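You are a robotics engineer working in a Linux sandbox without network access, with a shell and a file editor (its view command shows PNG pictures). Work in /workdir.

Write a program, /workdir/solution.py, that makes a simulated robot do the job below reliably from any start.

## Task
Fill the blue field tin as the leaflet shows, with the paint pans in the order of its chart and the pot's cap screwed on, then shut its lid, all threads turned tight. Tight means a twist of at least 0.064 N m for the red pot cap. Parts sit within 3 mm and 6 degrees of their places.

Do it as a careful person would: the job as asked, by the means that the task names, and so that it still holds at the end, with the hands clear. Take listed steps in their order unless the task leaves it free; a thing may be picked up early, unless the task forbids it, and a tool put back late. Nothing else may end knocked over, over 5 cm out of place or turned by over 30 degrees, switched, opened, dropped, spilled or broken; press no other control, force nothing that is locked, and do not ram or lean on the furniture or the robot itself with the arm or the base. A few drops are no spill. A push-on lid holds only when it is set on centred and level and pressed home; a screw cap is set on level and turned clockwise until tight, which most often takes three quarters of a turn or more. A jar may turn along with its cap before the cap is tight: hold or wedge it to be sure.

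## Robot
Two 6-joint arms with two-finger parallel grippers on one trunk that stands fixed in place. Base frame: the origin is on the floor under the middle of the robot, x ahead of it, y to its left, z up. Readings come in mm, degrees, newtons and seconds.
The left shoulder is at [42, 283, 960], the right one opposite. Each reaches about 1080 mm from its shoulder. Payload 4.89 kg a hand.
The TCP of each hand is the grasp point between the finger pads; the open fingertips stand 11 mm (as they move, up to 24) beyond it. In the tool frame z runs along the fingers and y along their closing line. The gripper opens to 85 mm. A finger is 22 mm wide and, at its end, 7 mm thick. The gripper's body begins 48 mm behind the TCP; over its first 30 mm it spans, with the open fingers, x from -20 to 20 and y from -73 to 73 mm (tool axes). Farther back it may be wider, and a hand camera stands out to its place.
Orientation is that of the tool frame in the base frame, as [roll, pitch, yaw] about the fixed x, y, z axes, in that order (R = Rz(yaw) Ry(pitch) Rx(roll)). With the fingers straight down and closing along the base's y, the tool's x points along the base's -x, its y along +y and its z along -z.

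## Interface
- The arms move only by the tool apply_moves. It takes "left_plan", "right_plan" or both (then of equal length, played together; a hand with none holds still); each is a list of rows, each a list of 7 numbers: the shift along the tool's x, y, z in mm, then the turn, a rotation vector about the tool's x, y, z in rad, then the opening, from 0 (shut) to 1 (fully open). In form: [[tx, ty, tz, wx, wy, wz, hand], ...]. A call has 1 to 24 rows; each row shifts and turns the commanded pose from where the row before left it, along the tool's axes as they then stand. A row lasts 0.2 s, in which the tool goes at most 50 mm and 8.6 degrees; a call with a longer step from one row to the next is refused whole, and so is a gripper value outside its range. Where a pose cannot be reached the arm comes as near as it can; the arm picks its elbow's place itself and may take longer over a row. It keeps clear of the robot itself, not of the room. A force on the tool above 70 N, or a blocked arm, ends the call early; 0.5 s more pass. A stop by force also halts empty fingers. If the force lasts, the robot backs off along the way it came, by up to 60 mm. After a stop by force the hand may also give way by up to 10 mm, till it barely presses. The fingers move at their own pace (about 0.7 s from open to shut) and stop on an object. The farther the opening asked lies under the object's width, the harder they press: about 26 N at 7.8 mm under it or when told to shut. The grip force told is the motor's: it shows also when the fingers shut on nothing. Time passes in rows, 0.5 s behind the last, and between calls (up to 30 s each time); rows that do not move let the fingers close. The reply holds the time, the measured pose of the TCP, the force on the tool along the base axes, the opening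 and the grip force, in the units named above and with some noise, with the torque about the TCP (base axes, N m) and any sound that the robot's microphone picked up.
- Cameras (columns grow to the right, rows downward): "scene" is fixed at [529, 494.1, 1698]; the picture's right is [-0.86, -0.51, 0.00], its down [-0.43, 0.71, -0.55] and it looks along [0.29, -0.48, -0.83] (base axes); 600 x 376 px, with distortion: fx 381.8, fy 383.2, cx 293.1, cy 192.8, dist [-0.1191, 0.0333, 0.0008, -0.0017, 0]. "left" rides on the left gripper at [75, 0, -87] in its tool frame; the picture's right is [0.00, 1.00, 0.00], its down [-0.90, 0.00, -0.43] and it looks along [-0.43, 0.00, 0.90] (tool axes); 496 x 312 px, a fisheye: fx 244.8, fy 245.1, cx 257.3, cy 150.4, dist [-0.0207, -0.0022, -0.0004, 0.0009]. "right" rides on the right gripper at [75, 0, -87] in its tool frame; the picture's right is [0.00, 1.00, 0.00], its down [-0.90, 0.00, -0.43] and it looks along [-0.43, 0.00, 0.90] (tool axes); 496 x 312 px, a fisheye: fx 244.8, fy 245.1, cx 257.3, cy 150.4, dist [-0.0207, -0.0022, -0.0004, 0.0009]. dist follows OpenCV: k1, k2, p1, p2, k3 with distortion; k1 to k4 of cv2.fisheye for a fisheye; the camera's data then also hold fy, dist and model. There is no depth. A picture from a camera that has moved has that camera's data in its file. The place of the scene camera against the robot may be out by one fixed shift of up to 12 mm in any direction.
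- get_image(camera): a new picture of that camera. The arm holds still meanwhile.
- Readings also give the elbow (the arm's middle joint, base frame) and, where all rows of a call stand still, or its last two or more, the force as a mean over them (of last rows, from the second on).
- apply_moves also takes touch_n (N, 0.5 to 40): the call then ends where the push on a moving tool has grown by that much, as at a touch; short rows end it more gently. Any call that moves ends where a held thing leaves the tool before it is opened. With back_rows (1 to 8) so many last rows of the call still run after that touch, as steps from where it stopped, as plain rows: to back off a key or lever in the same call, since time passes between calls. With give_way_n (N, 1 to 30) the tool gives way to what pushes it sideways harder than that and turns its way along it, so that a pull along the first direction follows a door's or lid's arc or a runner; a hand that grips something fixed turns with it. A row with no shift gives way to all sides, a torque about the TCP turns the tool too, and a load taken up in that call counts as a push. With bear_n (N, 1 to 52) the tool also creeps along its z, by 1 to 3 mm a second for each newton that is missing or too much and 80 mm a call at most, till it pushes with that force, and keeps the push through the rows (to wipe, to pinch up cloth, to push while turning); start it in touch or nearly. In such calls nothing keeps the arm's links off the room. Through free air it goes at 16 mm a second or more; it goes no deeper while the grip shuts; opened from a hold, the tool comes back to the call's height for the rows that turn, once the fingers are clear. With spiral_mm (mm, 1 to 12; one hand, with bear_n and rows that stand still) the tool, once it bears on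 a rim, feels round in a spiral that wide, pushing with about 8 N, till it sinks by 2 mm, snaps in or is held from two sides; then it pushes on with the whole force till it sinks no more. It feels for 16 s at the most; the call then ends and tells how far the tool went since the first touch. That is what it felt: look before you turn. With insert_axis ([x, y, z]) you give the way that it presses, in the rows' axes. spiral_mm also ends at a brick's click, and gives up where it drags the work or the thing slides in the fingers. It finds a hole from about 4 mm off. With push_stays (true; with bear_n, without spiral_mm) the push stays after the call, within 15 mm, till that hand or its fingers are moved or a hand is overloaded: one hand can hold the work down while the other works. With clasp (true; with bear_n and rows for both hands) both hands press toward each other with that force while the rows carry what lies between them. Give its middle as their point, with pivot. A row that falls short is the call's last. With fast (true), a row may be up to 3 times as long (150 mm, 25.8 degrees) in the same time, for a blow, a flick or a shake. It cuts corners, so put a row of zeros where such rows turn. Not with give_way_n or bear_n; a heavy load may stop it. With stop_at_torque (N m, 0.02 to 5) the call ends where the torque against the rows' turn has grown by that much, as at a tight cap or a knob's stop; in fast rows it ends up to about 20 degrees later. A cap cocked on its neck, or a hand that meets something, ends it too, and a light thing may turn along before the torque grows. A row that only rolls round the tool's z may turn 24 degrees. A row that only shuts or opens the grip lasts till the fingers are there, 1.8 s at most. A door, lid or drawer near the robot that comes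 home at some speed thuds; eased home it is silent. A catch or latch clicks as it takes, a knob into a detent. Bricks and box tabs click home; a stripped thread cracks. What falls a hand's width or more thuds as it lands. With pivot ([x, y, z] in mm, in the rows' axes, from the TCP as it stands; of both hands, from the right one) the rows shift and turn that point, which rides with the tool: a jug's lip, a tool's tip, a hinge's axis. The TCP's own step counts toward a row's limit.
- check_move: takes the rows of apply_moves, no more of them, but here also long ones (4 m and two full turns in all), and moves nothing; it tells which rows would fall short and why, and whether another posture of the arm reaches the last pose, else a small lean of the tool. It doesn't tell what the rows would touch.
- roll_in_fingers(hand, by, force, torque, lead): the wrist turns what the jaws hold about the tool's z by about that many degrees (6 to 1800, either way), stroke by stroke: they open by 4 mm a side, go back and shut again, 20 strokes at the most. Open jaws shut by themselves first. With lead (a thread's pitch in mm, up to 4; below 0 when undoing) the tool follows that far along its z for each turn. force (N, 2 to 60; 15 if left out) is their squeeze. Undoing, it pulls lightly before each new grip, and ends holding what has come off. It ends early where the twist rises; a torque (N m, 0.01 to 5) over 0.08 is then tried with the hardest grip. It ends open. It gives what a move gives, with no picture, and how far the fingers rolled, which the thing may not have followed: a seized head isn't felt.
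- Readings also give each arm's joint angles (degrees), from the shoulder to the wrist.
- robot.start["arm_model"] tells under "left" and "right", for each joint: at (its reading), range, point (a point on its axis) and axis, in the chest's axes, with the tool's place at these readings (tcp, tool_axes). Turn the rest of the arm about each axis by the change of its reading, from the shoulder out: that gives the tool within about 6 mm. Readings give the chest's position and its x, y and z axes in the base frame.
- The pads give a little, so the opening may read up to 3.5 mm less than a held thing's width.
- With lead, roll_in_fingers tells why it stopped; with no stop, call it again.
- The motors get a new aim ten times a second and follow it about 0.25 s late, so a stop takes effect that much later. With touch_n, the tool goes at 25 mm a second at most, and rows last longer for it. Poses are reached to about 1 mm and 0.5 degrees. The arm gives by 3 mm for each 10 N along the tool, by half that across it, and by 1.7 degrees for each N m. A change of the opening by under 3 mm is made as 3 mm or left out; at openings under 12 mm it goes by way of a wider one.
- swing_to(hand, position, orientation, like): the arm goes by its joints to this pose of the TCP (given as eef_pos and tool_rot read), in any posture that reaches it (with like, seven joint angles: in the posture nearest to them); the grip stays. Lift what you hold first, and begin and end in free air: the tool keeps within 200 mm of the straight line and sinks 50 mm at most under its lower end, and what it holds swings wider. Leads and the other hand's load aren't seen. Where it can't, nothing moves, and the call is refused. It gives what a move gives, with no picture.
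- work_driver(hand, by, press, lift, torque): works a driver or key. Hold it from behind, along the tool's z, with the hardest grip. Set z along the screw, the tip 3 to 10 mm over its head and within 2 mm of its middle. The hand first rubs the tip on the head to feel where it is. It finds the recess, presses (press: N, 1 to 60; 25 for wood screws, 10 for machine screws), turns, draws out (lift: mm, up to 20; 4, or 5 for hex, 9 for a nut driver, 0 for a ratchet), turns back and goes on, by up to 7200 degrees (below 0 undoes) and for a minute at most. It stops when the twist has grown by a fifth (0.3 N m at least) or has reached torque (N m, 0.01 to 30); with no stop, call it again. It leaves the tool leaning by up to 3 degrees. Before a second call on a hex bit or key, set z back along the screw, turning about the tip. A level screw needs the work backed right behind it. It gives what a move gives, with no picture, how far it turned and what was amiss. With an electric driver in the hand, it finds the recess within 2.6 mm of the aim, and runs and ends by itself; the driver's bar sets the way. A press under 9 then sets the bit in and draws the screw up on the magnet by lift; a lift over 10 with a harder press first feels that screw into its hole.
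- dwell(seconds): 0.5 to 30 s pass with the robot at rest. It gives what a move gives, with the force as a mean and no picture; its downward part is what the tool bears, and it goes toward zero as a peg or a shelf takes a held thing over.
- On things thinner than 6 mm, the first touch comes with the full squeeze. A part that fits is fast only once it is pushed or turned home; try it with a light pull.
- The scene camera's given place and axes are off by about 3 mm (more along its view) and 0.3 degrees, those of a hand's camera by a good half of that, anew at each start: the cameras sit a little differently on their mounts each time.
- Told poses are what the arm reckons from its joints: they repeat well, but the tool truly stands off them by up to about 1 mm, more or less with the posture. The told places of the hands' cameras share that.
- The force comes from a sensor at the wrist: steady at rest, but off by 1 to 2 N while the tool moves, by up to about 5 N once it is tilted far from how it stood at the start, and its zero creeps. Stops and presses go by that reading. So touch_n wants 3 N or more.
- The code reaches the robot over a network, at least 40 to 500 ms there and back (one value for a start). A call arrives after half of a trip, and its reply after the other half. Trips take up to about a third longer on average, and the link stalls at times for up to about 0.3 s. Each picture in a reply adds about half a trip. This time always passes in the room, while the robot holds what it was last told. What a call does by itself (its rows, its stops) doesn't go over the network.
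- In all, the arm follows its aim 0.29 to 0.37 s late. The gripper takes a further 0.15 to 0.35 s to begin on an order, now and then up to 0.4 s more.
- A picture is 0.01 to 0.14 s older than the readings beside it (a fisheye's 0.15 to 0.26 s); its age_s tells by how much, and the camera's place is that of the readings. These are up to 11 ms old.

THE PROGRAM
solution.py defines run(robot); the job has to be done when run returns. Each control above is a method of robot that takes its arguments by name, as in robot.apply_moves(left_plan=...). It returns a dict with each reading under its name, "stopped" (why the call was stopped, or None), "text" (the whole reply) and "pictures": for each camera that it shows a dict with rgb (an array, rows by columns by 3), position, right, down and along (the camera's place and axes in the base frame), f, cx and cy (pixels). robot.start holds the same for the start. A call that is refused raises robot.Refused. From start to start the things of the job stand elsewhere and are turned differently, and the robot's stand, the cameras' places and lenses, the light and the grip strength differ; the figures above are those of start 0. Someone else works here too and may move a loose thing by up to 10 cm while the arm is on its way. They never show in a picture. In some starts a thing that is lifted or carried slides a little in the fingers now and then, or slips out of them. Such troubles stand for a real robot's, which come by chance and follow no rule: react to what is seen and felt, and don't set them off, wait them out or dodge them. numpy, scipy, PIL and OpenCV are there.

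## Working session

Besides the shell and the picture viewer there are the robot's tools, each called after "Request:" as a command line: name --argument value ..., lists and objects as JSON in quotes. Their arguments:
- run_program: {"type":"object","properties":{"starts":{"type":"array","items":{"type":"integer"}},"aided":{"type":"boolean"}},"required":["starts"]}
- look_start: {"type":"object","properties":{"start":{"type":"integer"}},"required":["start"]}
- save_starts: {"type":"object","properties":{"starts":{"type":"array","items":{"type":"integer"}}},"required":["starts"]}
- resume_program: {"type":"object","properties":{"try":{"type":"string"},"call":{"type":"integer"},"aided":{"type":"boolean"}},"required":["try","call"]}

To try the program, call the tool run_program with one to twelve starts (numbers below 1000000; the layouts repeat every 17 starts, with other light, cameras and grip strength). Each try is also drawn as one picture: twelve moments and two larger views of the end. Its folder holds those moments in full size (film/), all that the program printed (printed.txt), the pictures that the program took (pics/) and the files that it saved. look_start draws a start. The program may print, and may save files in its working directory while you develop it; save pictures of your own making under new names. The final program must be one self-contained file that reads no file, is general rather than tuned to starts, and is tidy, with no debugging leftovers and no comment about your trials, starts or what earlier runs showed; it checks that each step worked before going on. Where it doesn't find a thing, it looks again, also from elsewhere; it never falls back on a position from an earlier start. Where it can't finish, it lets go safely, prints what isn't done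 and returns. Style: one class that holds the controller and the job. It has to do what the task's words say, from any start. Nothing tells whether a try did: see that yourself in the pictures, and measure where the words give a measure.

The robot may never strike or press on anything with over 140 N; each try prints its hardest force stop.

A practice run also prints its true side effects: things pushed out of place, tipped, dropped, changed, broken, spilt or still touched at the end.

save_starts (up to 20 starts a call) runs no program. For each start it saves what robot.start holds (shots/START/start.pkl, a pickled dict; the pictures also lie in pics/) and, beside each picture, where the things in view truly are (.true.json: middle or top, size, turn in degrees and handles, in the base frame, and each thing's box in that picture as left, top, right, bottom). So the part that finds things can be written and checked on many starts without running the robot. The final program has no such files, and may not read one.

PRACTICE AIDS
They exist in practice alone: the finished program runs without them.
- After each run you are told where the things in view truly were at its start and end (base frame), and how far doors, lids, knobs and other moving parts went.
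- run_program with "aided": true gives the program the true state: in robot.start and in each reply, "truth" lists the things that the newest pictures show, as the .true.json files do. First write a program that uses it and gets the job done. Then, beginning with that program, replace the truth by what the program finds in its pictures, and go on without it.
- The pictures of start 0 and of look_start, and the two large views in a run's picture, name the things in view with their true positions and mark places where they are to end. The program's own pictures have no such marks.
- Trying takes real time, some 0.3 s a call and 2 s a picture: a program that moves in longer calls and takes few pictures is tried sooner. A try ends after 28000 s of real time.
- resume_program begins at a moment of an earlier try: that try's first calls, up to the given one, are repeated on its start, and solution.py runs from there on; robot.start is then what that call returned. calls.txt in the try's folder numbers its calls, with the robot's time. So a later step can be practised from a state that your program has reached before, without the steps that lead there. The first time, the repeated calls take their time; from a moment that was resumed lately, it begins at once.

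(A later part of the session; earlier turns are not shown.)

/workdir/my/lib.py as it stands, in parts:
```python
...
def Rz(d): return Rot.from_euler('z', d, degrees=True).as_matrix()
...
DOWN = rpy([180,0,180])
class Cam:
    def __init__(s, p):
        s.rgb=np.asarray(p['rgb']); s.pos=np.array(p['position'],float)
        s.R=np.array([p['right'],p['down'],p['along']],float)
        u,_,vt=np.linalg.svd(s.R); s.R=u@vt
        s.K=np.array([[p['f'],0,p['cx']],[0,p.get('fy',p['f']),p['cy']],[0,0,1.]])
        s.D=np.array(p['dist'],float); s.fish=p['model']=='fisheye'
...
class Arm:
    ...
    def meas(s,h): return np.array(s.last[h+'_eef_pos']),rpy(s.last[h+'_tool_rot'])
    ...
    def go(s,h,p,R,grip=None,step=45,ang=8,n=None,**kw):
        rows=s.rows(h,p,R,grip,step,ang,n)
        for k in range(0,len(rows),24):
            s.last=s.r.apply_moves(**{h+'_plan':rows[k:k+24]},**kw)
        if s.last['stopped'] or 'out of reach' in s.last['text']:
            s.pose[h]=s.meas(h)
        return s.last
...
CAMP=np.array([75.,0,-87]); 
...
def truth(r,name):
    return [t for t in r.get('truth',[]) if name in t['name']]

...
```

View /workdir/my/a.png

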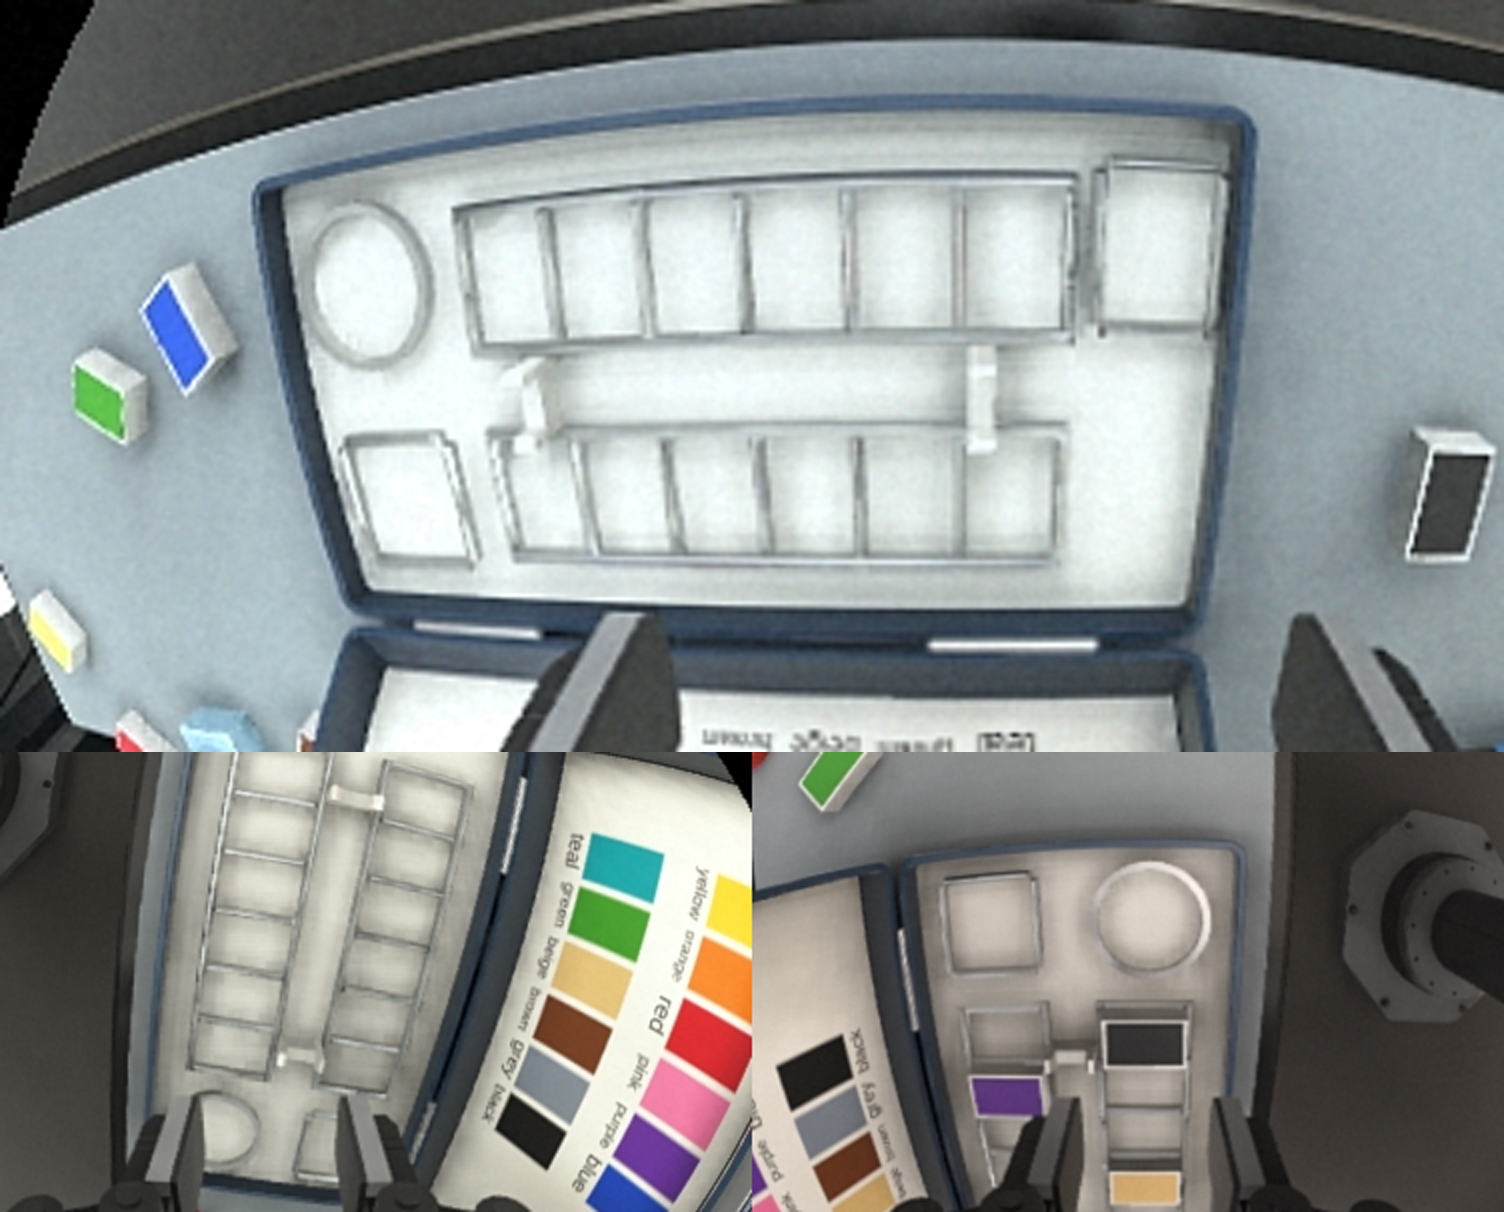

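```bash
mkdir -p /workdir/src; cd /workdir; cat > src/core.py <<'E'
import itertools
from types import SimpleNamespace

import cv2
import numpy as np
from scipy import ndimage
from scipy.optimize import linear_sum_assignment
from scipy.spatial.transform import Rotation

X, Y, Z = np.eye(3)


def turn(axis, degrees):
    return Rotation.from_rotvec(np.radians(degrees) * np.asarray(axis, float)).as_matrix()


def pose(position=(0, 0, 0), rotation=np.eye(3)):
    T = np.eye(4)
    T[:3, :3], T[:3, 3] = rotation, position
    return T


def inverse(T):
    return pose(-T[:3, 3] @ T[:3, :3], T[:3, :3].T)


def apply(T, points):
    return np.asarray(points, float) @ T[:3, :3].T + T[:3, 3]


def shifted(T, shift):
    return pose(T[:3, 3] + shift, T[:3, :3])


def unit(v):
    return v / (np.linalg.norm(v, axis=-1, keepdims=True) + 1e-12)


def twist(d):
    """The pose made of a shift (mm) and a rotation vector (degrees)."""
    return pose(d[:3], turn(d[3:], 1))


def untwist(T):
    return np.r_[T[:3, 3], Rotation.from_matrix(T[:3, :3]).as_rotvec(degrees=True)]


def yaw_of(T):
    return np.degrees(np.arctan2(T[1, 0] - T[0, 1], T[0, 0] + T[1, 1]))


def tilt_of(T):
    return np.degrees(np.arccos(np.clip(T[2, 2], -1, 1)))


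def rectangle(a, b, x=0, y=0):
    return np.array([[a, b], [-a, b], [-a, -b], [a, -b]], float) + [x, y]


def circle(r):
    t = np.radians(np.arange(0, 360, 10))
    return r * np.c_[np.cos(t), np.sin(t)]


def edge_rows(point, tangent, outward, face, other_face, colour):
    columns = [point, tangent, outward, face, other_face, colour]
    return np.hstack([np.broadcast_to(c, (len(point), np.shape(c)[-1])) for c in columns])


def loop(polygon, z, step, margin):
    points, tangents = [], []
    for a, b in zip(polygon, np.roll(polygon, -1, 0)):
        length = np.linalg.norm(b - a)
        n = max(1, int((length - 2 * margin) / step))
        for k in range(n):
            points.append([*((a + b) / 2 + unit(b - a) * step * (k - (n - 1) / 2)), z])
            tangents.append([*unit(b - a), 0])
    return np.array(points), np.array(tangents), np.cross(tangents, Z)


def patch(polygon, z, colour, step=2.0, margin=1.0):
    return edge_rows(*loop(polygon, z, step, margin), Z, 0 * Z, colour)


def solid(polygon, z0, z1, colour, step=2.0, margin=1.0):
    rows = []
    for z, face in ((z0, -Z), (z1, Z)):
        point, tangent, out = loop(polygon, z, step, margin)
        rows.append(edge_rows(point, tangent, out + face, face, out, colour))
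    sides = np.cross(unit(np.c_[np.roll(polygon, -1, 0) - polygon, np.zeros(len(polygon))]), Z)
    before = np.roll(sides, 1, 0)
    for z in np.arange(z0 + margin + step / 2, z1 - margin, step):
        rows.append(edge_rows(np.c_[polygon, np.full(len(polygon), z)], Z, sides + before, sides, before, colour))
    return np.vstack(rows)


def hollow(polygon, z0, z1, colour, step=2.0, margin=1.0):
    point, tangent, out = loop(polygon, z0, step, margin)
    return np.vstack([edge_rows(point, tangent, out, -out, 0 * Z, colour),
                      edge_rows(point + (z1 - z0) * Z, tangent, out, out, 0 * Z, colour)])


def placed(T, edges):
    moved = edges.copy()
    moved[:, :15] = (edges[:, :15].reshape(-1, 3) @ T[:3, :3].T).reshape(-1, 15)
    moved[:, :3] += T[:3, 3]
    return moved


WHITE = np.array([0, 0, 0, 1.0])
BRIGHT = np.array([1, 1, 1, 0]) / 3
YELLOW = np.array([0.5, 0.5, -1, 0])
RED = np.array([1, -0.5, -0.5, 0])
BLUE = np.array([-1, 0, 1.0, 0])


def project(view, points):
    c = apply(inverse(view.camera), points)
    r = np.hypot(c[..., 0], c[..., 1]) + 1e-9
    t = np.arctan2(r, c[..., 2])
    bent = t * (1 + np.polyval([*view.dist[::-1], 0], t * t))
    return c[..., :2] * (bent / r)[..., None] * view.focal + view.centre


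def sample(image, pixels):
    pixels = np.asarray(pixels, np.float32)
    return cv2.remap(image, pixels[..., 0], pixels[..., 1], cv2.INTER_LINEAR)


def match(view, edges, reach, mask):
    point, tangent, outward, face, other = (edges[:, k:k + 3] for k in range(0, 15, 3))
    sight = view.camera[:3, 3] - point
    seen = ((face * sight).sum(1) > 0) != ((other * sight).sum(1) > 0)
    if seen.any():
        seen[seen] = sample(mask, project(view, point[seen])[None])[0] > 0.99
    if not seen.any():
        return None
    point, sight = point[seen], sight[seen]
    normal = unit(np.cross(tangent[seen], sight))
    normal *= np.sign((normal * outward[seen]).sum(1))[:, None]
    pixel = np.linalg.norm(sight, axis=1) / view.focal[0]
    n = int(np.ceil(4 * reach)) + 2
    steps = np.arange(-n, n + 1) / 2
    ends = project(view, np.stack([point, point + normal * pixel[:, None]], 1))
    line = ends[:, :1] + steps[:, None] * (ends[:, 1:] - ends[:, :1])
    profile = (sample(view.image, line) * edges[seen, None, 15:]).sum(2)
    fall = profile[:, :-2] - profile[:, 2:]
    inner = fall[:, 1:-1]
    peak = (inner > fall[:, :-2]) & (inner >= fall[:, 2:])
    rating = np.sqrt(np.maximum(inner, 0)) * peak * np.exp(-0.5 * (steps[2:-2] / reach) ** 2)
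    k = rating.argmax(1)
    a, b, c = (fall[np.arange(len(k)), k + j] for j in range(3))
    offset = steps[2:-2][k] + 0.25 * np.clip((a - c) / np.minimum(a - 2 * b + c, -1e-6), -1, 1)
    trust = np.clip((b - 3) / 9, 0, 1) * (rating.max(1) > 0)
    return point, normal / pixel[:, None], offset, trust


def fit(edges, start, views, spread, reaches=(4, 3, 2, 1.5, 1, 1), masks=None):
    T = start
    for reach in reaches:
        found = [match(v, placed(T, edges), reach, m) for v, m in zip(views, masks or [v.mask for v in views])]
        found = [f for f in found if f is not None]
        if not found:
            return start, 0.0
        point, normal, offset, trust = (np.concatenate(c) for c in zip(*found))
        point, normal = apply(inverse(T), point), normal @ T[:3, :3]
        J = np.c_[normal, np.radians(np.cross(point, normal))]
        away, stiff = untwist(inverse(start) @ T), 1 / np.square(spread)
        d = np.zeros(6)
        for scale in (2 * reach, reach, 0.6 * reach):
            w = trust / (1 + ((offset - J @ d) / scale) ** 2) ** 2 / reach ** 2
            d = np.linalg.solve((J.T * w) @ J + np.diag(stiff), J.T @ (w * offset) - stiff * away)
        T = T @ twist(d)
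    return T, float(np.mean(trust * np.exp(-0.5 * ((offset - J @ d) / 0.7) ** 2)))


def box(x0, x1, y0, y1, z0, z1, T=np.eye(4)):
    low, high = np.array([x0, y0, z0], float), np.array([x1, y1, z1], float)
    return np.r_[apply(T, (low + high) / 2), T[:3, :3].T.ravel(), np.abs(high - low) / 2]


def moved_boxes(T, boxes):
    boxes = np.array(boxes, float).reshape(-1, 15)
    boxes[:, :12] = (boxes[:, :12].reshape(-1, 3) @ T[:3, :3].T).reshape(-1, 12)
    boxes[:, :3] += T[:3, 3]
    return boxes


def fingertip(width):
    return np.sqrt(57.15 ** 2 - ((width - 10) / 2) ** 2) - 32.7


def gripper_boxes(width):
    a, t = width / 2, fingertip(width)
    boxes = []
    for s in (1, -1):
        boxes += [box(-11, 11, s * a, s * (a + 7.3), t - 37.5, t),
                  box(-8, 8, s * (a + 7), s * (a + 13.5), t - 37.5, t - 6),
                  box(-15, 15, s * a, s * (a + 24), t - 56, t - 33),
                  box(-15, 15, s * a, s * (a + 34), t - 60, t - 41)]
    return np.array(boxes + [box(-20, 20, -a - 40, a + 40, -60, t - 55), box(-20, 20, -73, 73, -85, -55),
                             box(-38, 38, -38, 38, -150, -70), box(-57, -30, -18, 18, -122, -82),
                             box(30, 99, -20, 20, -120, -78), box(-48, 48, -48, 48, -300, -140)])


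def masked(view, boxes, mask, grow=2):
    mask = mask.copy()
    signs = np.array([s for s in itertools.product((-1, 0, 1), repeat=3)])
    for b in boxes:
        outline = project(view, b[:3] + (signs * b[12:]) @ b[3:12].reshape(3, 3))
        hull = cv2.convexHull(np.round(outline).astype(np.int32))
        cv2.fillConvexPoly(mask, hull, 0)
        cv2.polylines(mask, [hull], True, 0, 2 * grow + 1)
    return mask


def make_view(picture, tool, width, mount=np.eye(4)):
    rgb = np.asarray(picture["rgb"])
    axes = Rotation.from_matrix(np.array([picture["right"], picture["down"], picture["along"]]).T).as_matrix()
    told = pose(picture["position"], axes)
    smooth = cv2.GaussianBlur(rgb.astype(np.float32), (0, 0), 0.6)
    view = SimpleNamespace(
        rgb=rgb, image=np.dstack([smooth, smooth.min(2)]), told=told, camera=told, tool=tool,
        dist=np.array(picture["dist"]), focal=np.array([picture["f"], picture["fy"]]),
        centre=np.array([picture["cx"], picture["cy"]]))
    view.camera = told @ mount
    rows, columns = np.indices(rgb.shape[:2])
    view.frame = (np.hypot(columns - view.centre[0], rows - view.centre[1]) < view.focal[0]).astype(np.float32)
    view.frame[:3] = view.frame[-3:] = view.frame[:, :3] = view.frame[:, -3:] = 0
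    view.mask = masked(view, moved_boxes(tool, gripper_boxes(width)[:9]), view.frame)
    return view
E
cat > my/t.py <<'E'
import sys,pickle,json; sys.path.insert(0,'src')
from core import *
def V(run,n,mount=np.eye(4)):
    d=pickle.load(open(f'{run}/{n}.pkl','rb'))
    return make_view(d['pic'],pose(*d['pose']),d['w'],mount)
def overlay(v,edges,k=3,mask=None,win=None,reach=1.5):
    im=cv2.resize(v.rgb[:,:,::-1],None,fx=k,fy=k,interpolation=cv2.INTER_CUBIC)
    m=match(v,edges,reach,v.mask if mask is None else mask)
    if m is not None:
        for p,o,t in zip(project(v,m[0]),m[2],m[3]):
            c=(0,255,0) if t>.5 and abs(o)<.8 else (0,0,255) if t>.5 else (255,0,255)
            cv2.circle(im,tuple(np.round(((p+.5)*k-.5)*4).astype(int)),4,c,-1,shift=2)
    if win is not None:
        u=project(v,win[0]); r=win[1]; im=np.pad(im,((r*k,r*k),(r*k,r*k),(0,0)))
        u=np.clip(u,0,[495,311]); a,b=int(u[0]*k),int(u[1]*k); im=im[b:b+2*r*k,a:a+2*r*k]
    return im
def tile(ims,n):
    ims=list(ims)
    while len(ims)%n: ims.append(np.zeros_like(ims[0]))
    return np.vstack([np.hstack(ims[i:i+n]) for i in range(0,len(ims),n)])
np.set_printoptions(precision=2,suppress=True,linewidth=200)
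E
python - <<'E'
import sys; sys.path.insert(0,'my')
from t import *
ims=[]
for run,n in [('runs/007_start7','left_tin0'),('runs/007_start16','right_tin2'),('runs/007_start0','obj_pot_0'),('runs/006_start14','black_f'),('runs/006_start14','black_d'),('runs/010_start14','brush_d')]:
    v=V(run,n); im=v.rgb[:,:,::-1].copy(); im=(255*(im/255)**0.6).astype(np.uint8); im[v.mask==0,2]=140; ims.append(im)
cv2.imwrite('my/a.png',tile(ims,3))
E
```

```text
Traceback (most recent call last):
  File "<stdin>", line 5, in <module>
  File "/workdir/my/t.py", line 5, in V
    return make_view(d['pic'],pose(*d['pose']),d['w'],mount)
                                    ~^^^^^^^^
KeyError: 'pose'
```

View /workdir/my/a.png

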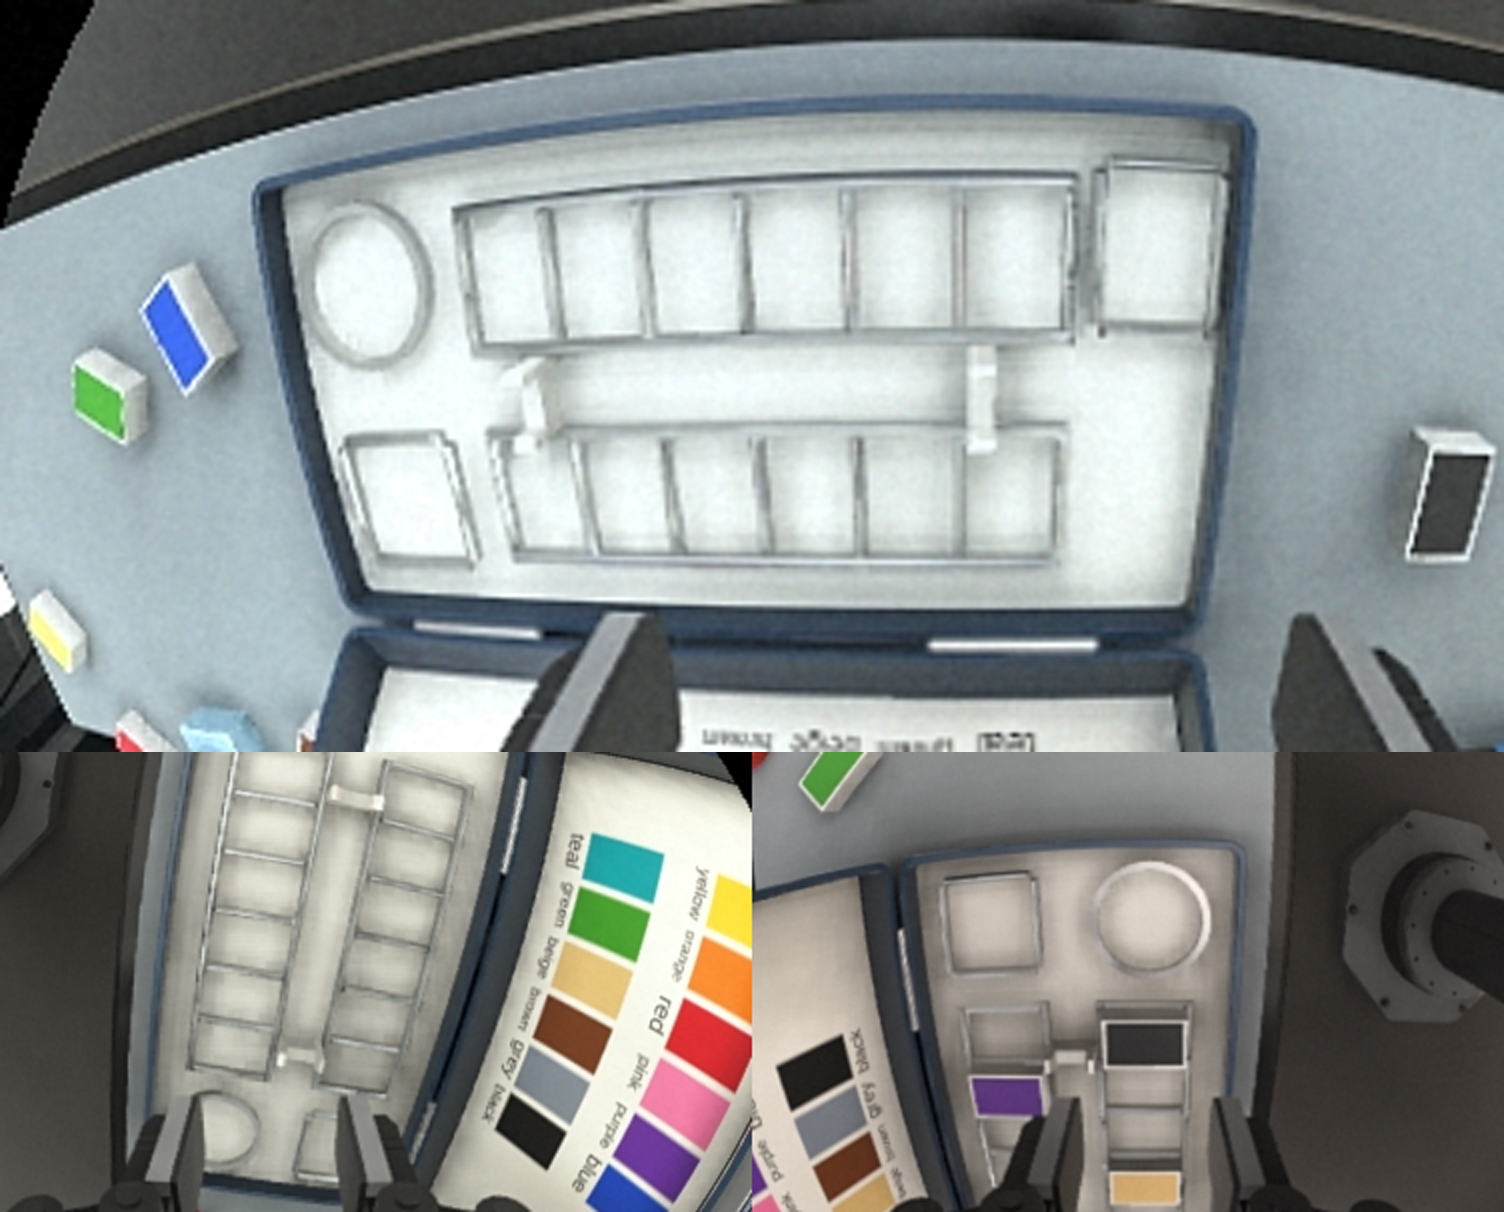

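```bash
cd /workdir; python - <<'E'
import sys; sys.path.insert(0,'my')
from t import *
np.set_printoptions(precision=4)
for run,n in [('runs/007_start7','left_tin0'),('runs/007_start7','left_tin1'),('runs/007_start16','right_tin2'),('runs/007_start0','obj_pot_0')]:
    v=V(run,n); print((inverse(v.tool)@v.told)[:3].ravel())
print(pickle.load(open('runs/006_start14/black_f.pkl','rb')).keys())
print(pickle.load(open('runs/010_start14/brush_d.pkl','rb')).keys())
E
sed -i 's/^def V(run,n,mount=np.eye(4)):/def V(run,n,mount=np.eye(4),w=None):/; s/    return make_view(d\[.pic.\],pose(\*d\[.pose.\]),d\[.w.\],mount)/    p=d["pic"]; told=pose(p["position"],np.array([p["right"],p["down"],p["along"]]).T)\n    return make_view(p,told@inverse(NOM),w or d.get("w",36),mount)/' my/t.py
cat >> my/t.py <<'E'
NOM=pose([75,0,-87],turn(Y,-25.5)@turn(Z,90))
E
python - <<'E'
import sys; sys.path.insert(0,'my')
from t import *
print(NOM)
ims=[]
for run,n in [('runs/007_start7','left_tin0'),('runs/007_start16','right_tin2'),('runs/007_start0','obj_pot_0'),('runs/006_start14','black_f'),('runs/006_start14','black_d'),('runs/010_start14','brush_d')]:
    v=V(run,n); im=v.rgb[:,:,::-1].copy(); im=(255*(im/255)**0.6).astype(np.uint8); im[v.mask==0,2]=140; ims.append(im)
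cv2.imwrite('my/a.png',tile(ims,3))
E
```

```text
[ -0.0008  -0.9028  -0.43    76.1528   1.      -0.0004  -0.0012   0.4      0.0009  -0.43     0.9028 -87.4672]
[  0.0002  -0.9028  -0.43    74.9362   1.       0.       0.0004   0.5491  -0.0003  -0.43     0.9028 -87.839 ]
[ -0.      -0.9027  -0.4302  74.5398   1.       0.      -0.0002  -0.0508   0.0002  -0.4302   0.9027 -88.0305]
[  0.0021  -0.9019  -0.4319  74.6546   1.       0.0016   0.0017  -0.3636  -0.0008  -0.4319   0.9019 -87.7716]
dict_keys(['pic', 'stopped', 'text', 'taken', 'truth'])
dict_keys(['pic', 'pose', 'w', 'h', 'truth'])
[[  0.    -0.9   -0.43  75.  ]
 [  1.     0.     0.     0.  ]
 [  0.    -0.43   0.9  -87.  ]
 [  0.     0.     0.     1.  ]]
```

View /workdir/my/a.png

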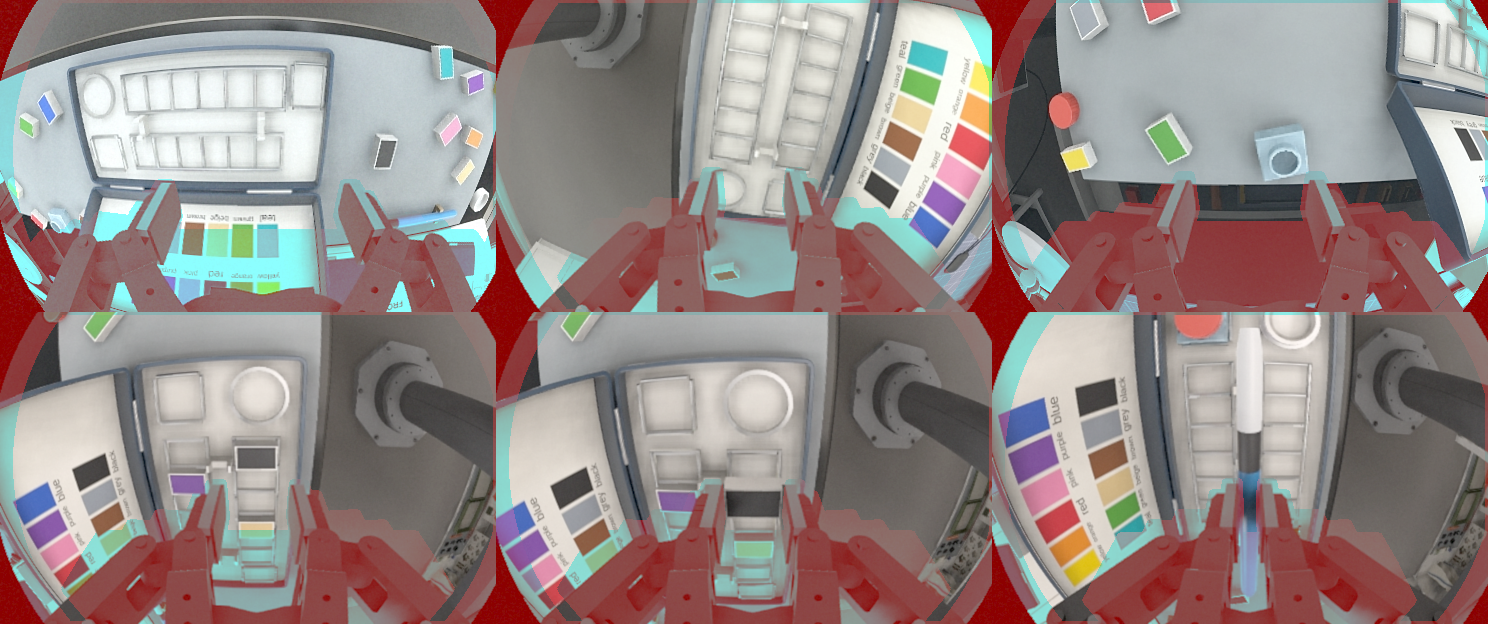

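```bash
cd /workdir; cat > my/explore7.py <<'E'
def run(robot):
    a=Arm(robot); h='left'
    np.set_printoptions(precision=2,suppress=True,linewidth=200)
    a.go('right',[480,-480,1020],DOWN)
    def rep(tag):
        p,R=a.pose[h]; q,Q=a.meas(h); print(tag,round(a.last['clock'],2),q-p,np.degrees(Rot.from_matrix(Q@R.T).as_rotvec()),a.last[h+'_joint angles'])
    R=Rz(90)@DOWN
    for p,step in [([600,200,950],45),([620,60,850],45),([620,60,830],10),([620,60,825],2),([620,60,820],2),([620.5,60,820],2),([621,60,820],2),([621.5,60,820],2),([622,60,820],2),([622,60.5,820],2),([622,61,820],2),([622,61.5,820],2),([622,62,820],2),([622,61.5,820],2),([622,61,820],2),([622,60.5,820],2),([622,60,820],2)]:
        a.go(h,p,R,step=step); print(p); rep(' end  ')
        a.last=robot.dwell(seconds=0.5); rep(' dwell')
        if step>5:
            a.last=robot.dwell(seconds=1.5); rep(' dwell')
            c=robot.get_image(camera=h)['pictures'][h]; print('  cam',np.array(c['position'])-a.pose[h][0]-R@CAMP,c['age_s'])
E
cat my/lib.py my/explore7.py > solution.py
```

```text
(no output)
```

Request:
run_program --starts '[14]' --aided true

```text
start 14: the program ran to its end; ended at 64 s after 41 calls; force stops 0; side effects: none; picture: runs/012_start14/film.png
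truly, at the start (base frame, mm): blue field tin middle [638.0, -5.0, 769.0], turned -90.0 degrees; yellow paint pan middle [768.0, -287.0, 764.0], turned -83.0 degrees; orange paint pan middle [683.0, 262.0, 764.0], turned -136.0 degrees; red paint pan middle [568.0, -367.0, 764.0], turned 140.0 degrees; pink paint pan middle [740.0, 361.0, 764.0], turned -61.0 degrees; purple paint pan middle [579.0, 182.0, 764.0], turned 158.0 degrees; blue paint pan middle [692.0, -390.0, 760.0], turned -147.0 degrees; teal paint pan middle [641.0, 384.0, 756.0], turned 121.0 degrees; green paint pan middle [728.0, -163.0, 764.0], turned 130.0 degrees; beige paint pan middle [710.0, 212.0, 764.0], turned 138.0 degrees; brown paint pan middle [641.0, -194.0, 764.0], turned -31.0 degrees; grey paint pan middle [687.0, -228.0, 764.0], turned -14.0 degrees; black paint pan middle [654.0, 200.0, 764.0], turned 106.0 degrees; small wiping sponge middle [599.0, 286.0, 766.0], turned 8.0 degrees; little mixing dish middle [675.0, 325.0, 765.0], turned -90.0 degrees; square water pot middle [620.0, -373.0, 770.0], turned 48.0 degrees
truly, at the end (base frame, mm): blue field tin middle [638.0, -5.0, 769.0], turned -90.0 degrees; yellow paint pan middle [768.0, -287.0, 764.0], turned -83.0 degrees; orange paint pan middle [683.0, 262.0, 764.0], turned -136.0 degrees; red paint pan middle [568.0, -367.0, 764.0], turned 140.0 degrees; pink paint pan middle [740.0, 361.0, 764.0], turned -61.0 degrees; purple paint pan middle [579.0, 182.0, 764.0], turned 158.0 degrees; blue paint pan middle [692.0, -390.0, 760.0], turned -147.0 degrees; teal paint pan middle [641.0, 384.0, 756.0], turned 121.0 degrees; green paint pan middle [728.0, -163.0, 764.0], turned 130.0 degrees; beige paint pan middle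 [710.0, 212.0, 764.0], turned 138.0 degrees; brown paint pan middle [641.0, -194.0, 764.0], turned -31.0 degrees; grey paint pan middle [687.0, -228.0, 764.0], turned -14.0 degrees; black paint pan middle [654.0, 200.0, 764.0], turned 106.0 degrees; small wiping sponge middle [599.0, 286.0, 766.0], turned 8.0 degrees; little mixing dish middle [675.0, 325.0, 765.0], turned -90.0 degrees; square water pot middle [620.0, -373.0, 770.0], turned 48.0 degrees
.1 -0.   0.2] [21.1, 35.3, 0.0, 93.4, 128.7, 89.9, 111.2]
 dwell 30.0 [-0.4  0.5 -0.6] [-0.1  0.1  0.2] [21.1, 35.3, 0.0, 93.4, 128.7, 89.9, 111.2]
[620.5, 60, 820]
 end   31.2 [-0.9  0.5 -0.6] [-0.1 -0.   0.2] [21.1, 35.3, 0.0, 93.4, 128.7, 89.9, 111.2]
 dwell 32.8 [-0.9  0.5 -0.6] [-0.1 -0.   0.2] [21.1, 35.3, 0.0, 93.4, 128.7, 89.9, 111.2]
[621, 60, 820]
 end   34.1 [-0.6 -0.3 -0.6] [-0.1  0.1  0.2] [21.1, 35.4, 0.0, 93.2, 128.6, 89.9, 111.3]
 dwell 35.7 [-0.6 -0.3 -0.5] [-0.1  0.1  0.2] [21.1, 35.4, 0.0, 93.2, 128.6, 89.9, 111.3]
[621.5, 60, 820]
 end   37.0 [-0.5  0.5 -0.3] [-0.1  0.1  0.2] [21.0, 35.4, 0.0, 93.2, 128.6, 89.9, 111.2]
 dwell 38.5 [-0.6  0.5 -0.3] [-0.1  0.1  0.2] [21.0, 35.4, 0.0, 93.2, 128.6, 89.9, 111.2]
[622, 60, 820]
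 end   39.8 [-0.3  0.2 -0.4] [-0.1  0.1  0.2] [21.0, 35.5, 0.0, 93.0, 128.5, 89.9, 111.2]
 dwell 41.3 [-0.2  0.2 -0.4] [-0.1  0.1  0.2] [21.0, 35.5, 0.0, 93.0, 128.5, 89.9, 111.2]
[622, 60.5, 820]
 end   42.6 [-0.3 -0.3 -0.4] [-0.1  0.1  0.2] [21.0, 35.5, 0.0, 93.0, 128.5, 89.9, 111.2]
 dwell 44.1 [-0.2 -0.3 -0.4] [-0.1  0.1  0.2] [21.0, 35.5, 0.0, 93.0, 128.6, 89.9, 111.2]
[622, 61, 820]
 end   45.3 [-0.4  0.4 -0.2] [-0.1 -0.   0.2] [20.9, 35.4, 0.0, 93.2, 128.6, 89.9, 111.1]
 dwell 46.9 [-0.4  0.4 -0.3] [-0.1  0.1  0.2] [20.9, 35.4, 0.0, 93.2, 128.6, 89.9, 111.1]
[622, 61.5, 820]
 end   48.2 [-0.4 -0.1 -0.3] [-0.1  0.1  0.2] [20.9, 35.4, 0.0, 93.2, 128.6, 89.9, 111.1]
 dwell 49.6 [-0.4 -0.1 -0.3] [-0.1  0.1  0.2] [20.9, 35.4, 0.0, 93.2, 128.6, 89.9, 111.1]
[622, 62, 820]
 end   50.9 [ 0.1  0.2 -0.3] [-0.1  0.1  0.2] [20.8, 35.4, 0.0, 93.2, 128.6, 89.9, 111.0]
 dwell 52.4 [ 0.1  0.2 -0.3] [-0.1  0.1  0.2] [20.8, 35.4, 0.0, 93.2, 128.6, 89.9, 111.0]
[622, 61.5, 820]
 end   53.8 [-0.5  0.  -0.5] [-0.1 -0.   0.2] [20.9, 35.4, 0.0, 93.2, 128.6, 89.9, 111.1]
 dwell 55.2 [-0.5  0.  -0.5] [-0.1  0.1  0.2] [20.9, 35.4, 0.0, 93.2, 128.6, 89.9, 111.1]
[622, 61, 820]
 end   56.5 [-0.5  0.5 -0.5] [-0.1  0.1  0.2] [20.9, 35.4, 0.0, 93.2, 128.6, 89.9, 111.1]
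 dwell 58.0 [-0.5  0.5 -0.5] [-0.1  0.1  0.2] [20.9, 35.4, 0.0, 93.2, 128.6, 89.9, 111.1]
[622, 60.5, 820]
 end   59.3 [-0.5  1.  -0.5] [-0.1  0.1  0.2] [20.9, 35.4, 0.0, 93.2, 128.6, 89.9, 111.1]
 dwell 60.8 [-0.5  1.  -0.5] [-0.1  0.1  0.2] [20.9, 35.4, 0.0, 93.2, 128.6, 89.9, 111.1]
[622, 60, 820]
 end   62.1 [-0.1  0.1 -0.4] [-0.1  0.1  0.2] [21.0, 35.5, 0.0, 93.0, 128.5, 89.9, 111.2]
 dwell 63.6 [-0.1  0.1 -0.4] [-0.1  0.1  0.2] [21.0, 35.5, 0.0, 93.0, 128.5, 89.9, 111.2]
```

```bash
cd /workdir; head -24 runs/012_start14/printed.txt
```

```text
[600, 200, 950]
 end   6.0 [-0.6  0.4 -0.3] [-0.1 -0.   0.3] [8.8, 16.0, 0.0, 100.9, 116.8, 89.9, 99.1]
 dwell 7.5 [-0.6  0.5 -0.3] [-0.1  0.1  0.2] [8.8, 16.0, 0.0, 100.8, 116.8, 89.9, 99.0]
 dwell 10.0 [-0.6  0.5 -0.3] [-0.1  0.1  0.2] [8.8, 16.0, 0.0, 100.8, 116.8, 89.9, 99.0]
  cam [1.1 0.9 0.8] 0.224
[620, 60, 850]
 end   12.6 [-0.5  0.1 -0.7] [0.1 0.1 0.2] [21.1, 33.0, 0.0, 92.0, 124.8, 90.0, 111.3]
 dwell 14.1 [-0.5  0.5 -0.7] [-0.1 -0.   0.2] [21.1, 32.8, 0.0, 92.2, 125.1, 89.9, 111.2]
 dwell 16.6 [-0.5  0.5 -0.7] [-0.1  0.1  0.2] [21.1, 32.9, 0.0, 92.2, 125.1, 89.9, 111.2]
  cam [0.9 0.8 0.9] 0.21
[620, 60, 830]
 end   18.8 [-0.7  0.5  0.1] [-0.1  0.1  0.2] [21.1, 34.4, 0.0, 93.1, 127.4, 89.9, 111.2]
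 dwell 20.3 [-0.6  0.5  0.3] [-0.1  0.1  0.2] [21.1, 34.4, 0.0, 93.1, 127.5, 89.9, 111.2]
 dwell 22.8 [-0.6  0.5  0.3] [-0.1  0.1  0.2] [21.1, 34.4, 0.0, 93.1, 127.5, 89.9, 111.2]
  cam [0.8 0.9 1.5] 0.21
[620, 60, 825]
 end   25.2 [-0.6  0.5 -0.1] [-0.1  0.1  0.2] [21.1, 34.9, 0.0, 93.3, 128.1, 89.9, 111.2]
 dwell 26.7 [-0.6  0.5 -0.2] [-0.1  0.1  0.2] [21.1, 34.9, 0.0, 93.3, 128.1, 89.9, 111.2]
[620, 60, 820]
 end   28.4 [-0.4  0.4 -0.7] [-0.1 -0.   0.2] [21.1, 35.3, 0.0, 93.4, 128.7, 89.9, 111.2]
 dwell 30.0 [-0.4  0.5 -0.6] [-0.1  0.1  0.2] [21.1, 35.3, 0.0, 93.4, 128.7, 89.9, 111.2]
[620.5, 60, 820]
 end   31.2 [-0.9  0.5 -0.6] [-0.1 -0.   0.2] [21.1, 35.3, 0.0, 93.4, 128.7, 89.9, 111.2]
 dwell 32.8 [-0.9  0.5 -0.6] [-0.1 -0.   0.2] [21.1, 35.3, 0.0, 93.4, 128.7, 89.9, 111.2]
```

```bash
cd /workdir; sed -i 's/gripper_boxes(width)\[:9\]/gripper_boxes(width)[:8]/' src/core.py; cat > my/cal1.py <<'E'
import sys; sys.path.insert(0,'my')
from t import *
from scipy.optimize import least_squares
def tin_edges(q):
    a,b,A,B,zf,zt=q
    return np.vstack([hollow(rectangle(a,b),zf,zt,-WHITE,5,8),solid(rectangle(A,B),0,zt,-WHITE,5,8)])
q=np.array([58.3,114.5,60,116,4,14.5])
sets=[]
for run in ['runs/007_start0','runs/007_start7','runs/007_start16']:
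    c=json.load(open(run+'/truth.json'))['tin']
    for h in ['left','right']:
        vs=[V(run,f'{h}_tin{k}') for k in range(3)]
        T,s=fit(tin_edges(q),pose([c[0]-.7,c[1],758]),vs,[5,5,5,.01,.01,2])
        print(run,h,untwist(T)-[c[0],c[1],758,0,0,0],round(s,2),[untwist(inverse(T)@fit(tin_edges(q),T,[v],[5,5,5,.01,.01,2])[0])[[0,1,2,5]] for v in vs])
        sets.append((vs,T))
vs,T=sets[2]
cv2.imwrite('my/a.png',tile([overlay(v,placed(fit(tin_edges(q),T,[v],[5,5,5,.01,.01,2])[0],tin_edges(q)),2)[:460] for v in vs+sets[3][0][:1]],2))
E
python my/cal1.py
```

```text
runs/007_start0 left [-2.95  1.89  2.12  0.    0.    0.15] 0.3 [array([-0.57,  0.33,  0.52, -0.17]), array([ 1.67, -0.53,  4.79, -0.47]), array([-0.15, -0.11, -1.26, -0.07])]
runs/007_start0 right [-2.13 -0.66  4.09  0.    0.    0.04] 0.26 [array([ 0.04,  0.04,  0.25, -0.04]), array([ 1.12, -7.22,  7.15, -1.  ]), array([0.92, 6.52, 6.92, 1.  ])]
runs/007_start7 left [-4.43 -0.11  0.47 -0.   -0.   -0.77] 0.22 [array([-0.68, -2.16,  4.8 ,  0.2 ]), array([1.22, 0.1 , 4.72, 0.36]), array([ 1.89,  2.7 , -0.42,  0.46])]
runs/007_start7 right [-3.41  2.76  3.71  0.   -0.    0.52] 0.28 [array([-0.07, -0.18, -0.11, -0.5 ]), array([ 2.5 , -1.01,  2.  , -0.67]), array([ 0.64,  3.7 ,  1.6 , -0.2 ])]
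runs/007_start16 left [-3.46  2.51  2.88  0.   -0.   -1.65] 0.21 [array([-2.11,  0.05, -1.19,  1.57]), array([ 2.4 , -1.95,  4.36,  1.17]), array([ 0.2 , -1.25,  4.59,  1.15])]
runs/007_start16 right [-3.41  2.51  5.5  -0.   -0.    0.2 ] 0.28 [array([-0.17,  0.06,  0.12, -0.03]), array([ 1.19, -5.17,  6.28, -0.28]), array([0.55, 4.27, 0.83, 0.31])]
```

View /workdir/my/a.png

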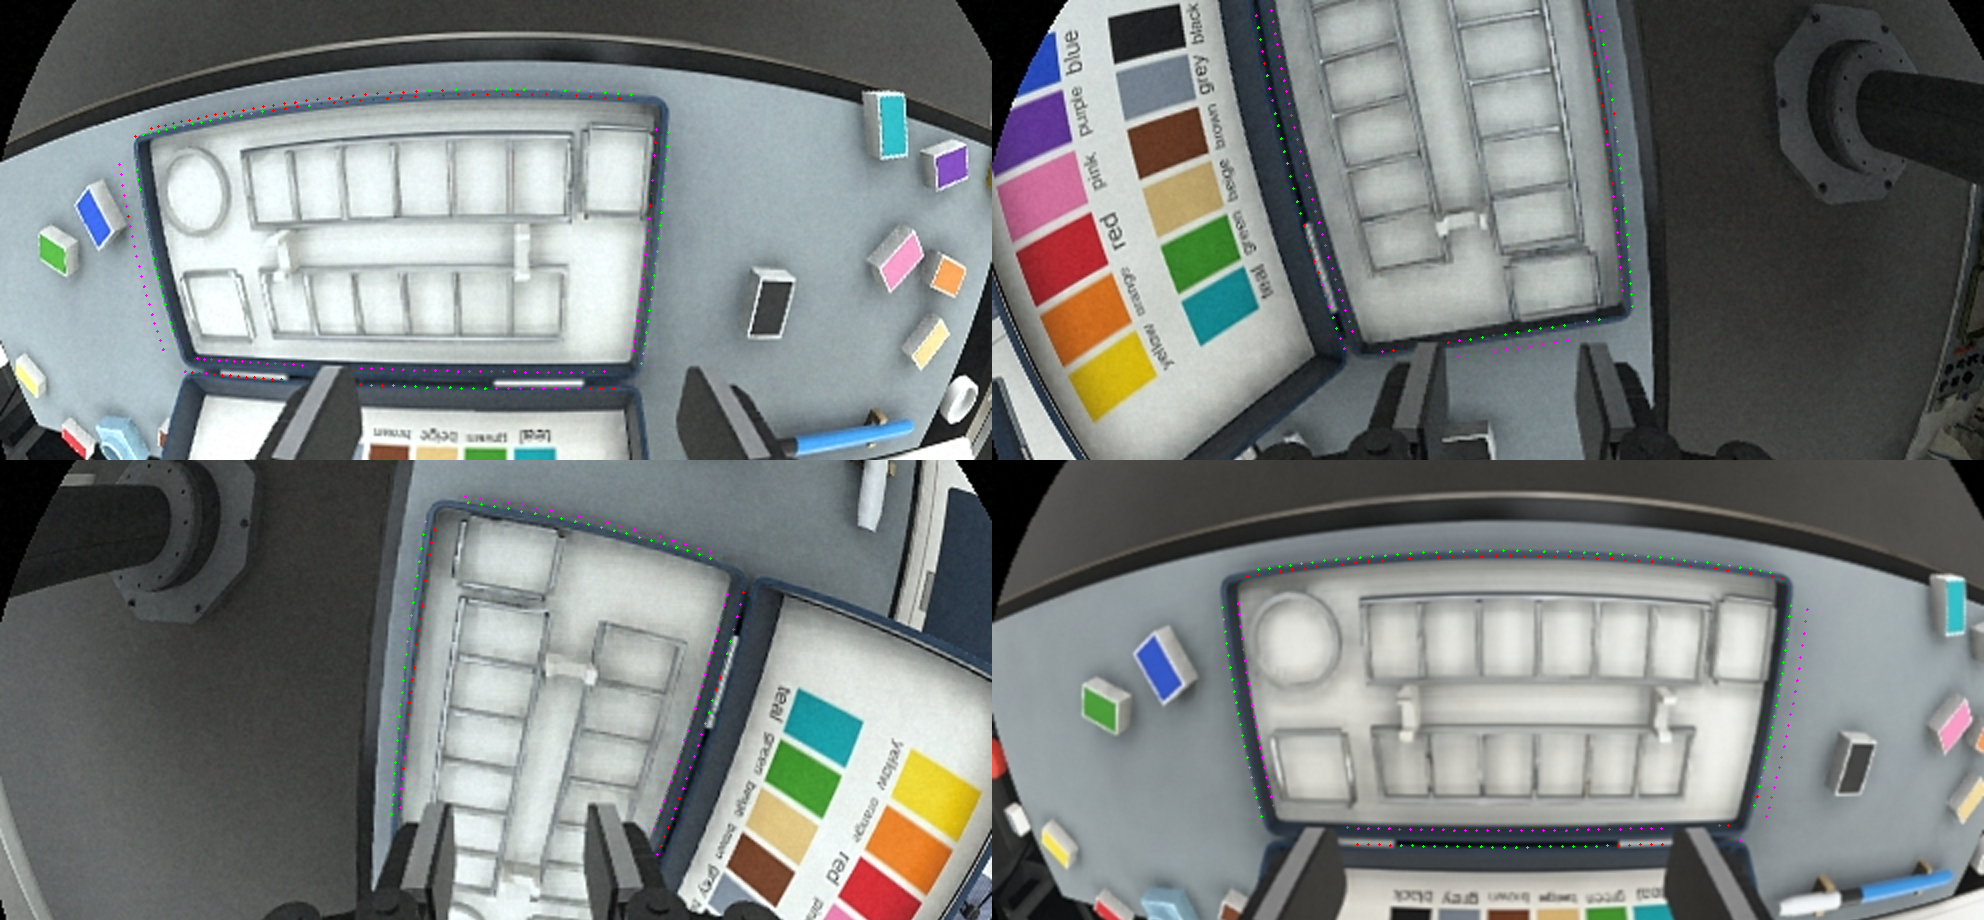

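```bash
cd /workdir; cat > my/cal1.py <<'E'
import sys; sys.path.insert(0,'my')
from t import *
from scipy.optimize import least_squares
def tin_edges(q):
    a,b,A,B,zf,zt=q
    out=solid(rectangle(A,B),0,zt,-WHITE,5,8); 
    return np.vstack([hollow(rectangle(a,b),zf,zt,WHITE,5,8),out[out[:,0]<A-1]])
q0=np.array([57.5,113.5,60,116,4,14.5])
def base_edges(q):
    E=tin_edges(q0).copy(); P=E[:,:3]
    for col,k in((0,0),(1,1),(0,2),(1,3)):
        m=np.abs(np.abs(tin_edges(q0)[:,col])-q0[k])<1e-6; m&=np.abs(E[:,3+col])<.5; P[m,col]=np.sign(P[m,col])*q[k]
    z=tin_edges(q0)[:,2]; P[np.abs(z-q0[4])<1e-6,2]=q[4]; P[np.abs(z-q0[5])<1e-6,2]=q[5]
    return E
sets=[]
for run in ['runs/007_start0','runs/007_start7','runs/007_start16']:
    c=json.load(open(run+'/truth.json'))['tin']
    for h in ['left','right']:
        vs=[V(run,f'{h}_tin{k}') for k in range(3)]+[V(run,f'{h}_survey')]*0+([V(run,'find')] if h=='left' else [])*0
        sets.append((vs,np.array([c[0]-.7,c[1],758]),run+h))
def unpack(x,i): 
    y=x[6+10*i:16+10*i]; return pose(sets[i][1]+y[:3],turn(Z,y[3])),inverse(NOM)@twist(y[4:])@NOM
x=np.r_[q0,np.zeros(10*len(sets))]
for reach in [5,4,3,2,1.5,1,1,1]:
    obs=[]
    for i,(vs,c,_) in enumerate(sets):
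        T,M=unpack(x,i); E=placed(T,base_edges(x[:6]))
        for v in vs:
            v.camera=v.told@M; p,n,o,t=match(v,E,reach,v.mask)
            idx=np.array([np.argmin(np.abs(E[:,:3]-a).sum(1)) for a in p])
            Ci=inverse(v.camera); obs.append((i,v,idx,n@Ci[:3,:3].T,(n@Ci[:3,:3].T*apply(Ci,p)).sum(1)+o,t))
    def res(x):
        B=base_edges(x[:6]); r=[]
        for i,v,idx,n,d,t in obs:
            T,M=unpack(x,i); r.append(np.sqrt(t)*((n*apply(inverse(v.told@M)@T,B[idx,:3])).sum(1)-d))
        for i in range(len(sets)): r.append(x[10+10*i:16+10*i]/np.array([3,3,3,.4,.4,.4]))
        return np.concatenate(r)
    s=least_squares(res,x,loss='cauchy',f_scale=0.5*reach,max_nfev=8); x=s.x
    print(reach,x[:6],np.median(np.abs(s.fun)))
for i in range(len(sets)): print(sets[i][2],x[6+10*i:16+10*i])
pickle.dump({sets[i][2]:unpack(x,i) for i in range(len(sets))},open('my/cal.pkl','wb'))
ims=[]
for i in (2,3):
    T,M=unpack(x,i)
    for v in sets[i][0][:3 if i==2 else 1]: v.camera=v.told@M; ims.append(overlay(v,placed(T,base_edges(x[:6])),2)[:460])
cv2.imwrite('my/a.png',tile(ims,2))
E
time python my/cal1.py
```

```text
5 [ 58.22 113.33  60.92 116.15   4.51  13.53] 0.31574192976705384
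4 [ 60.16 117.07  62.95 120.04  25.81  35.14] 0.2511246929340254
3 [ 60.01 116.72  63.02 119.63   9.73  19.21] 0.2334807463866539
2 [ 59.86 116.41  62.98 119.27  -2.72   6.84] 0.23252031677233898
1.5 [ 59.82 116.34  62.95 119.19  -2.83   6.74] 0.23777303961084248
1 [ 59.7  116.08  62.83 118.91  -2.68   6.98] 0.2261143477103152
1 [ 59.75 116.2   62.88 118.99  -3.09   6.61] 0.22520598034385603
1 [ 59.77 116.23  62.9  119.02  -3.14   6.58] 0.22767699179659992
runs/007_start0left [-0.31 -2.4   2.14  0.13  1.26  0.7   0.07  0.08 -0.22  0.  ]
runs/007_start0right [ 0.57 -0.73  7.47  0.11  1.12  0.36  0.01  0.14 -0.13 -0.  ]
runs/007_start7left [-1.08 -1.79  0.49 -0.1   0.67  0.38  0.24  0.5  -0.   -0.02]
runs/007_start7right [-0.72 -0.68  0.92  0.    1.37  1.12 -0.08  0.1  -0.3   0.02]
runs/007_start16left [-0.46 -1.52  2.48 -0.04 -0.93  2.    0.01  0.37 -0.21 -0.02]
runs/007_start16right [ 0.22 -0.25  2.61  0.08 -0.09  1.81 -0.1   0.09 -0.12  0.01]
real	1m37.609s
user	1m41.714s
sys	0m0.140s
```

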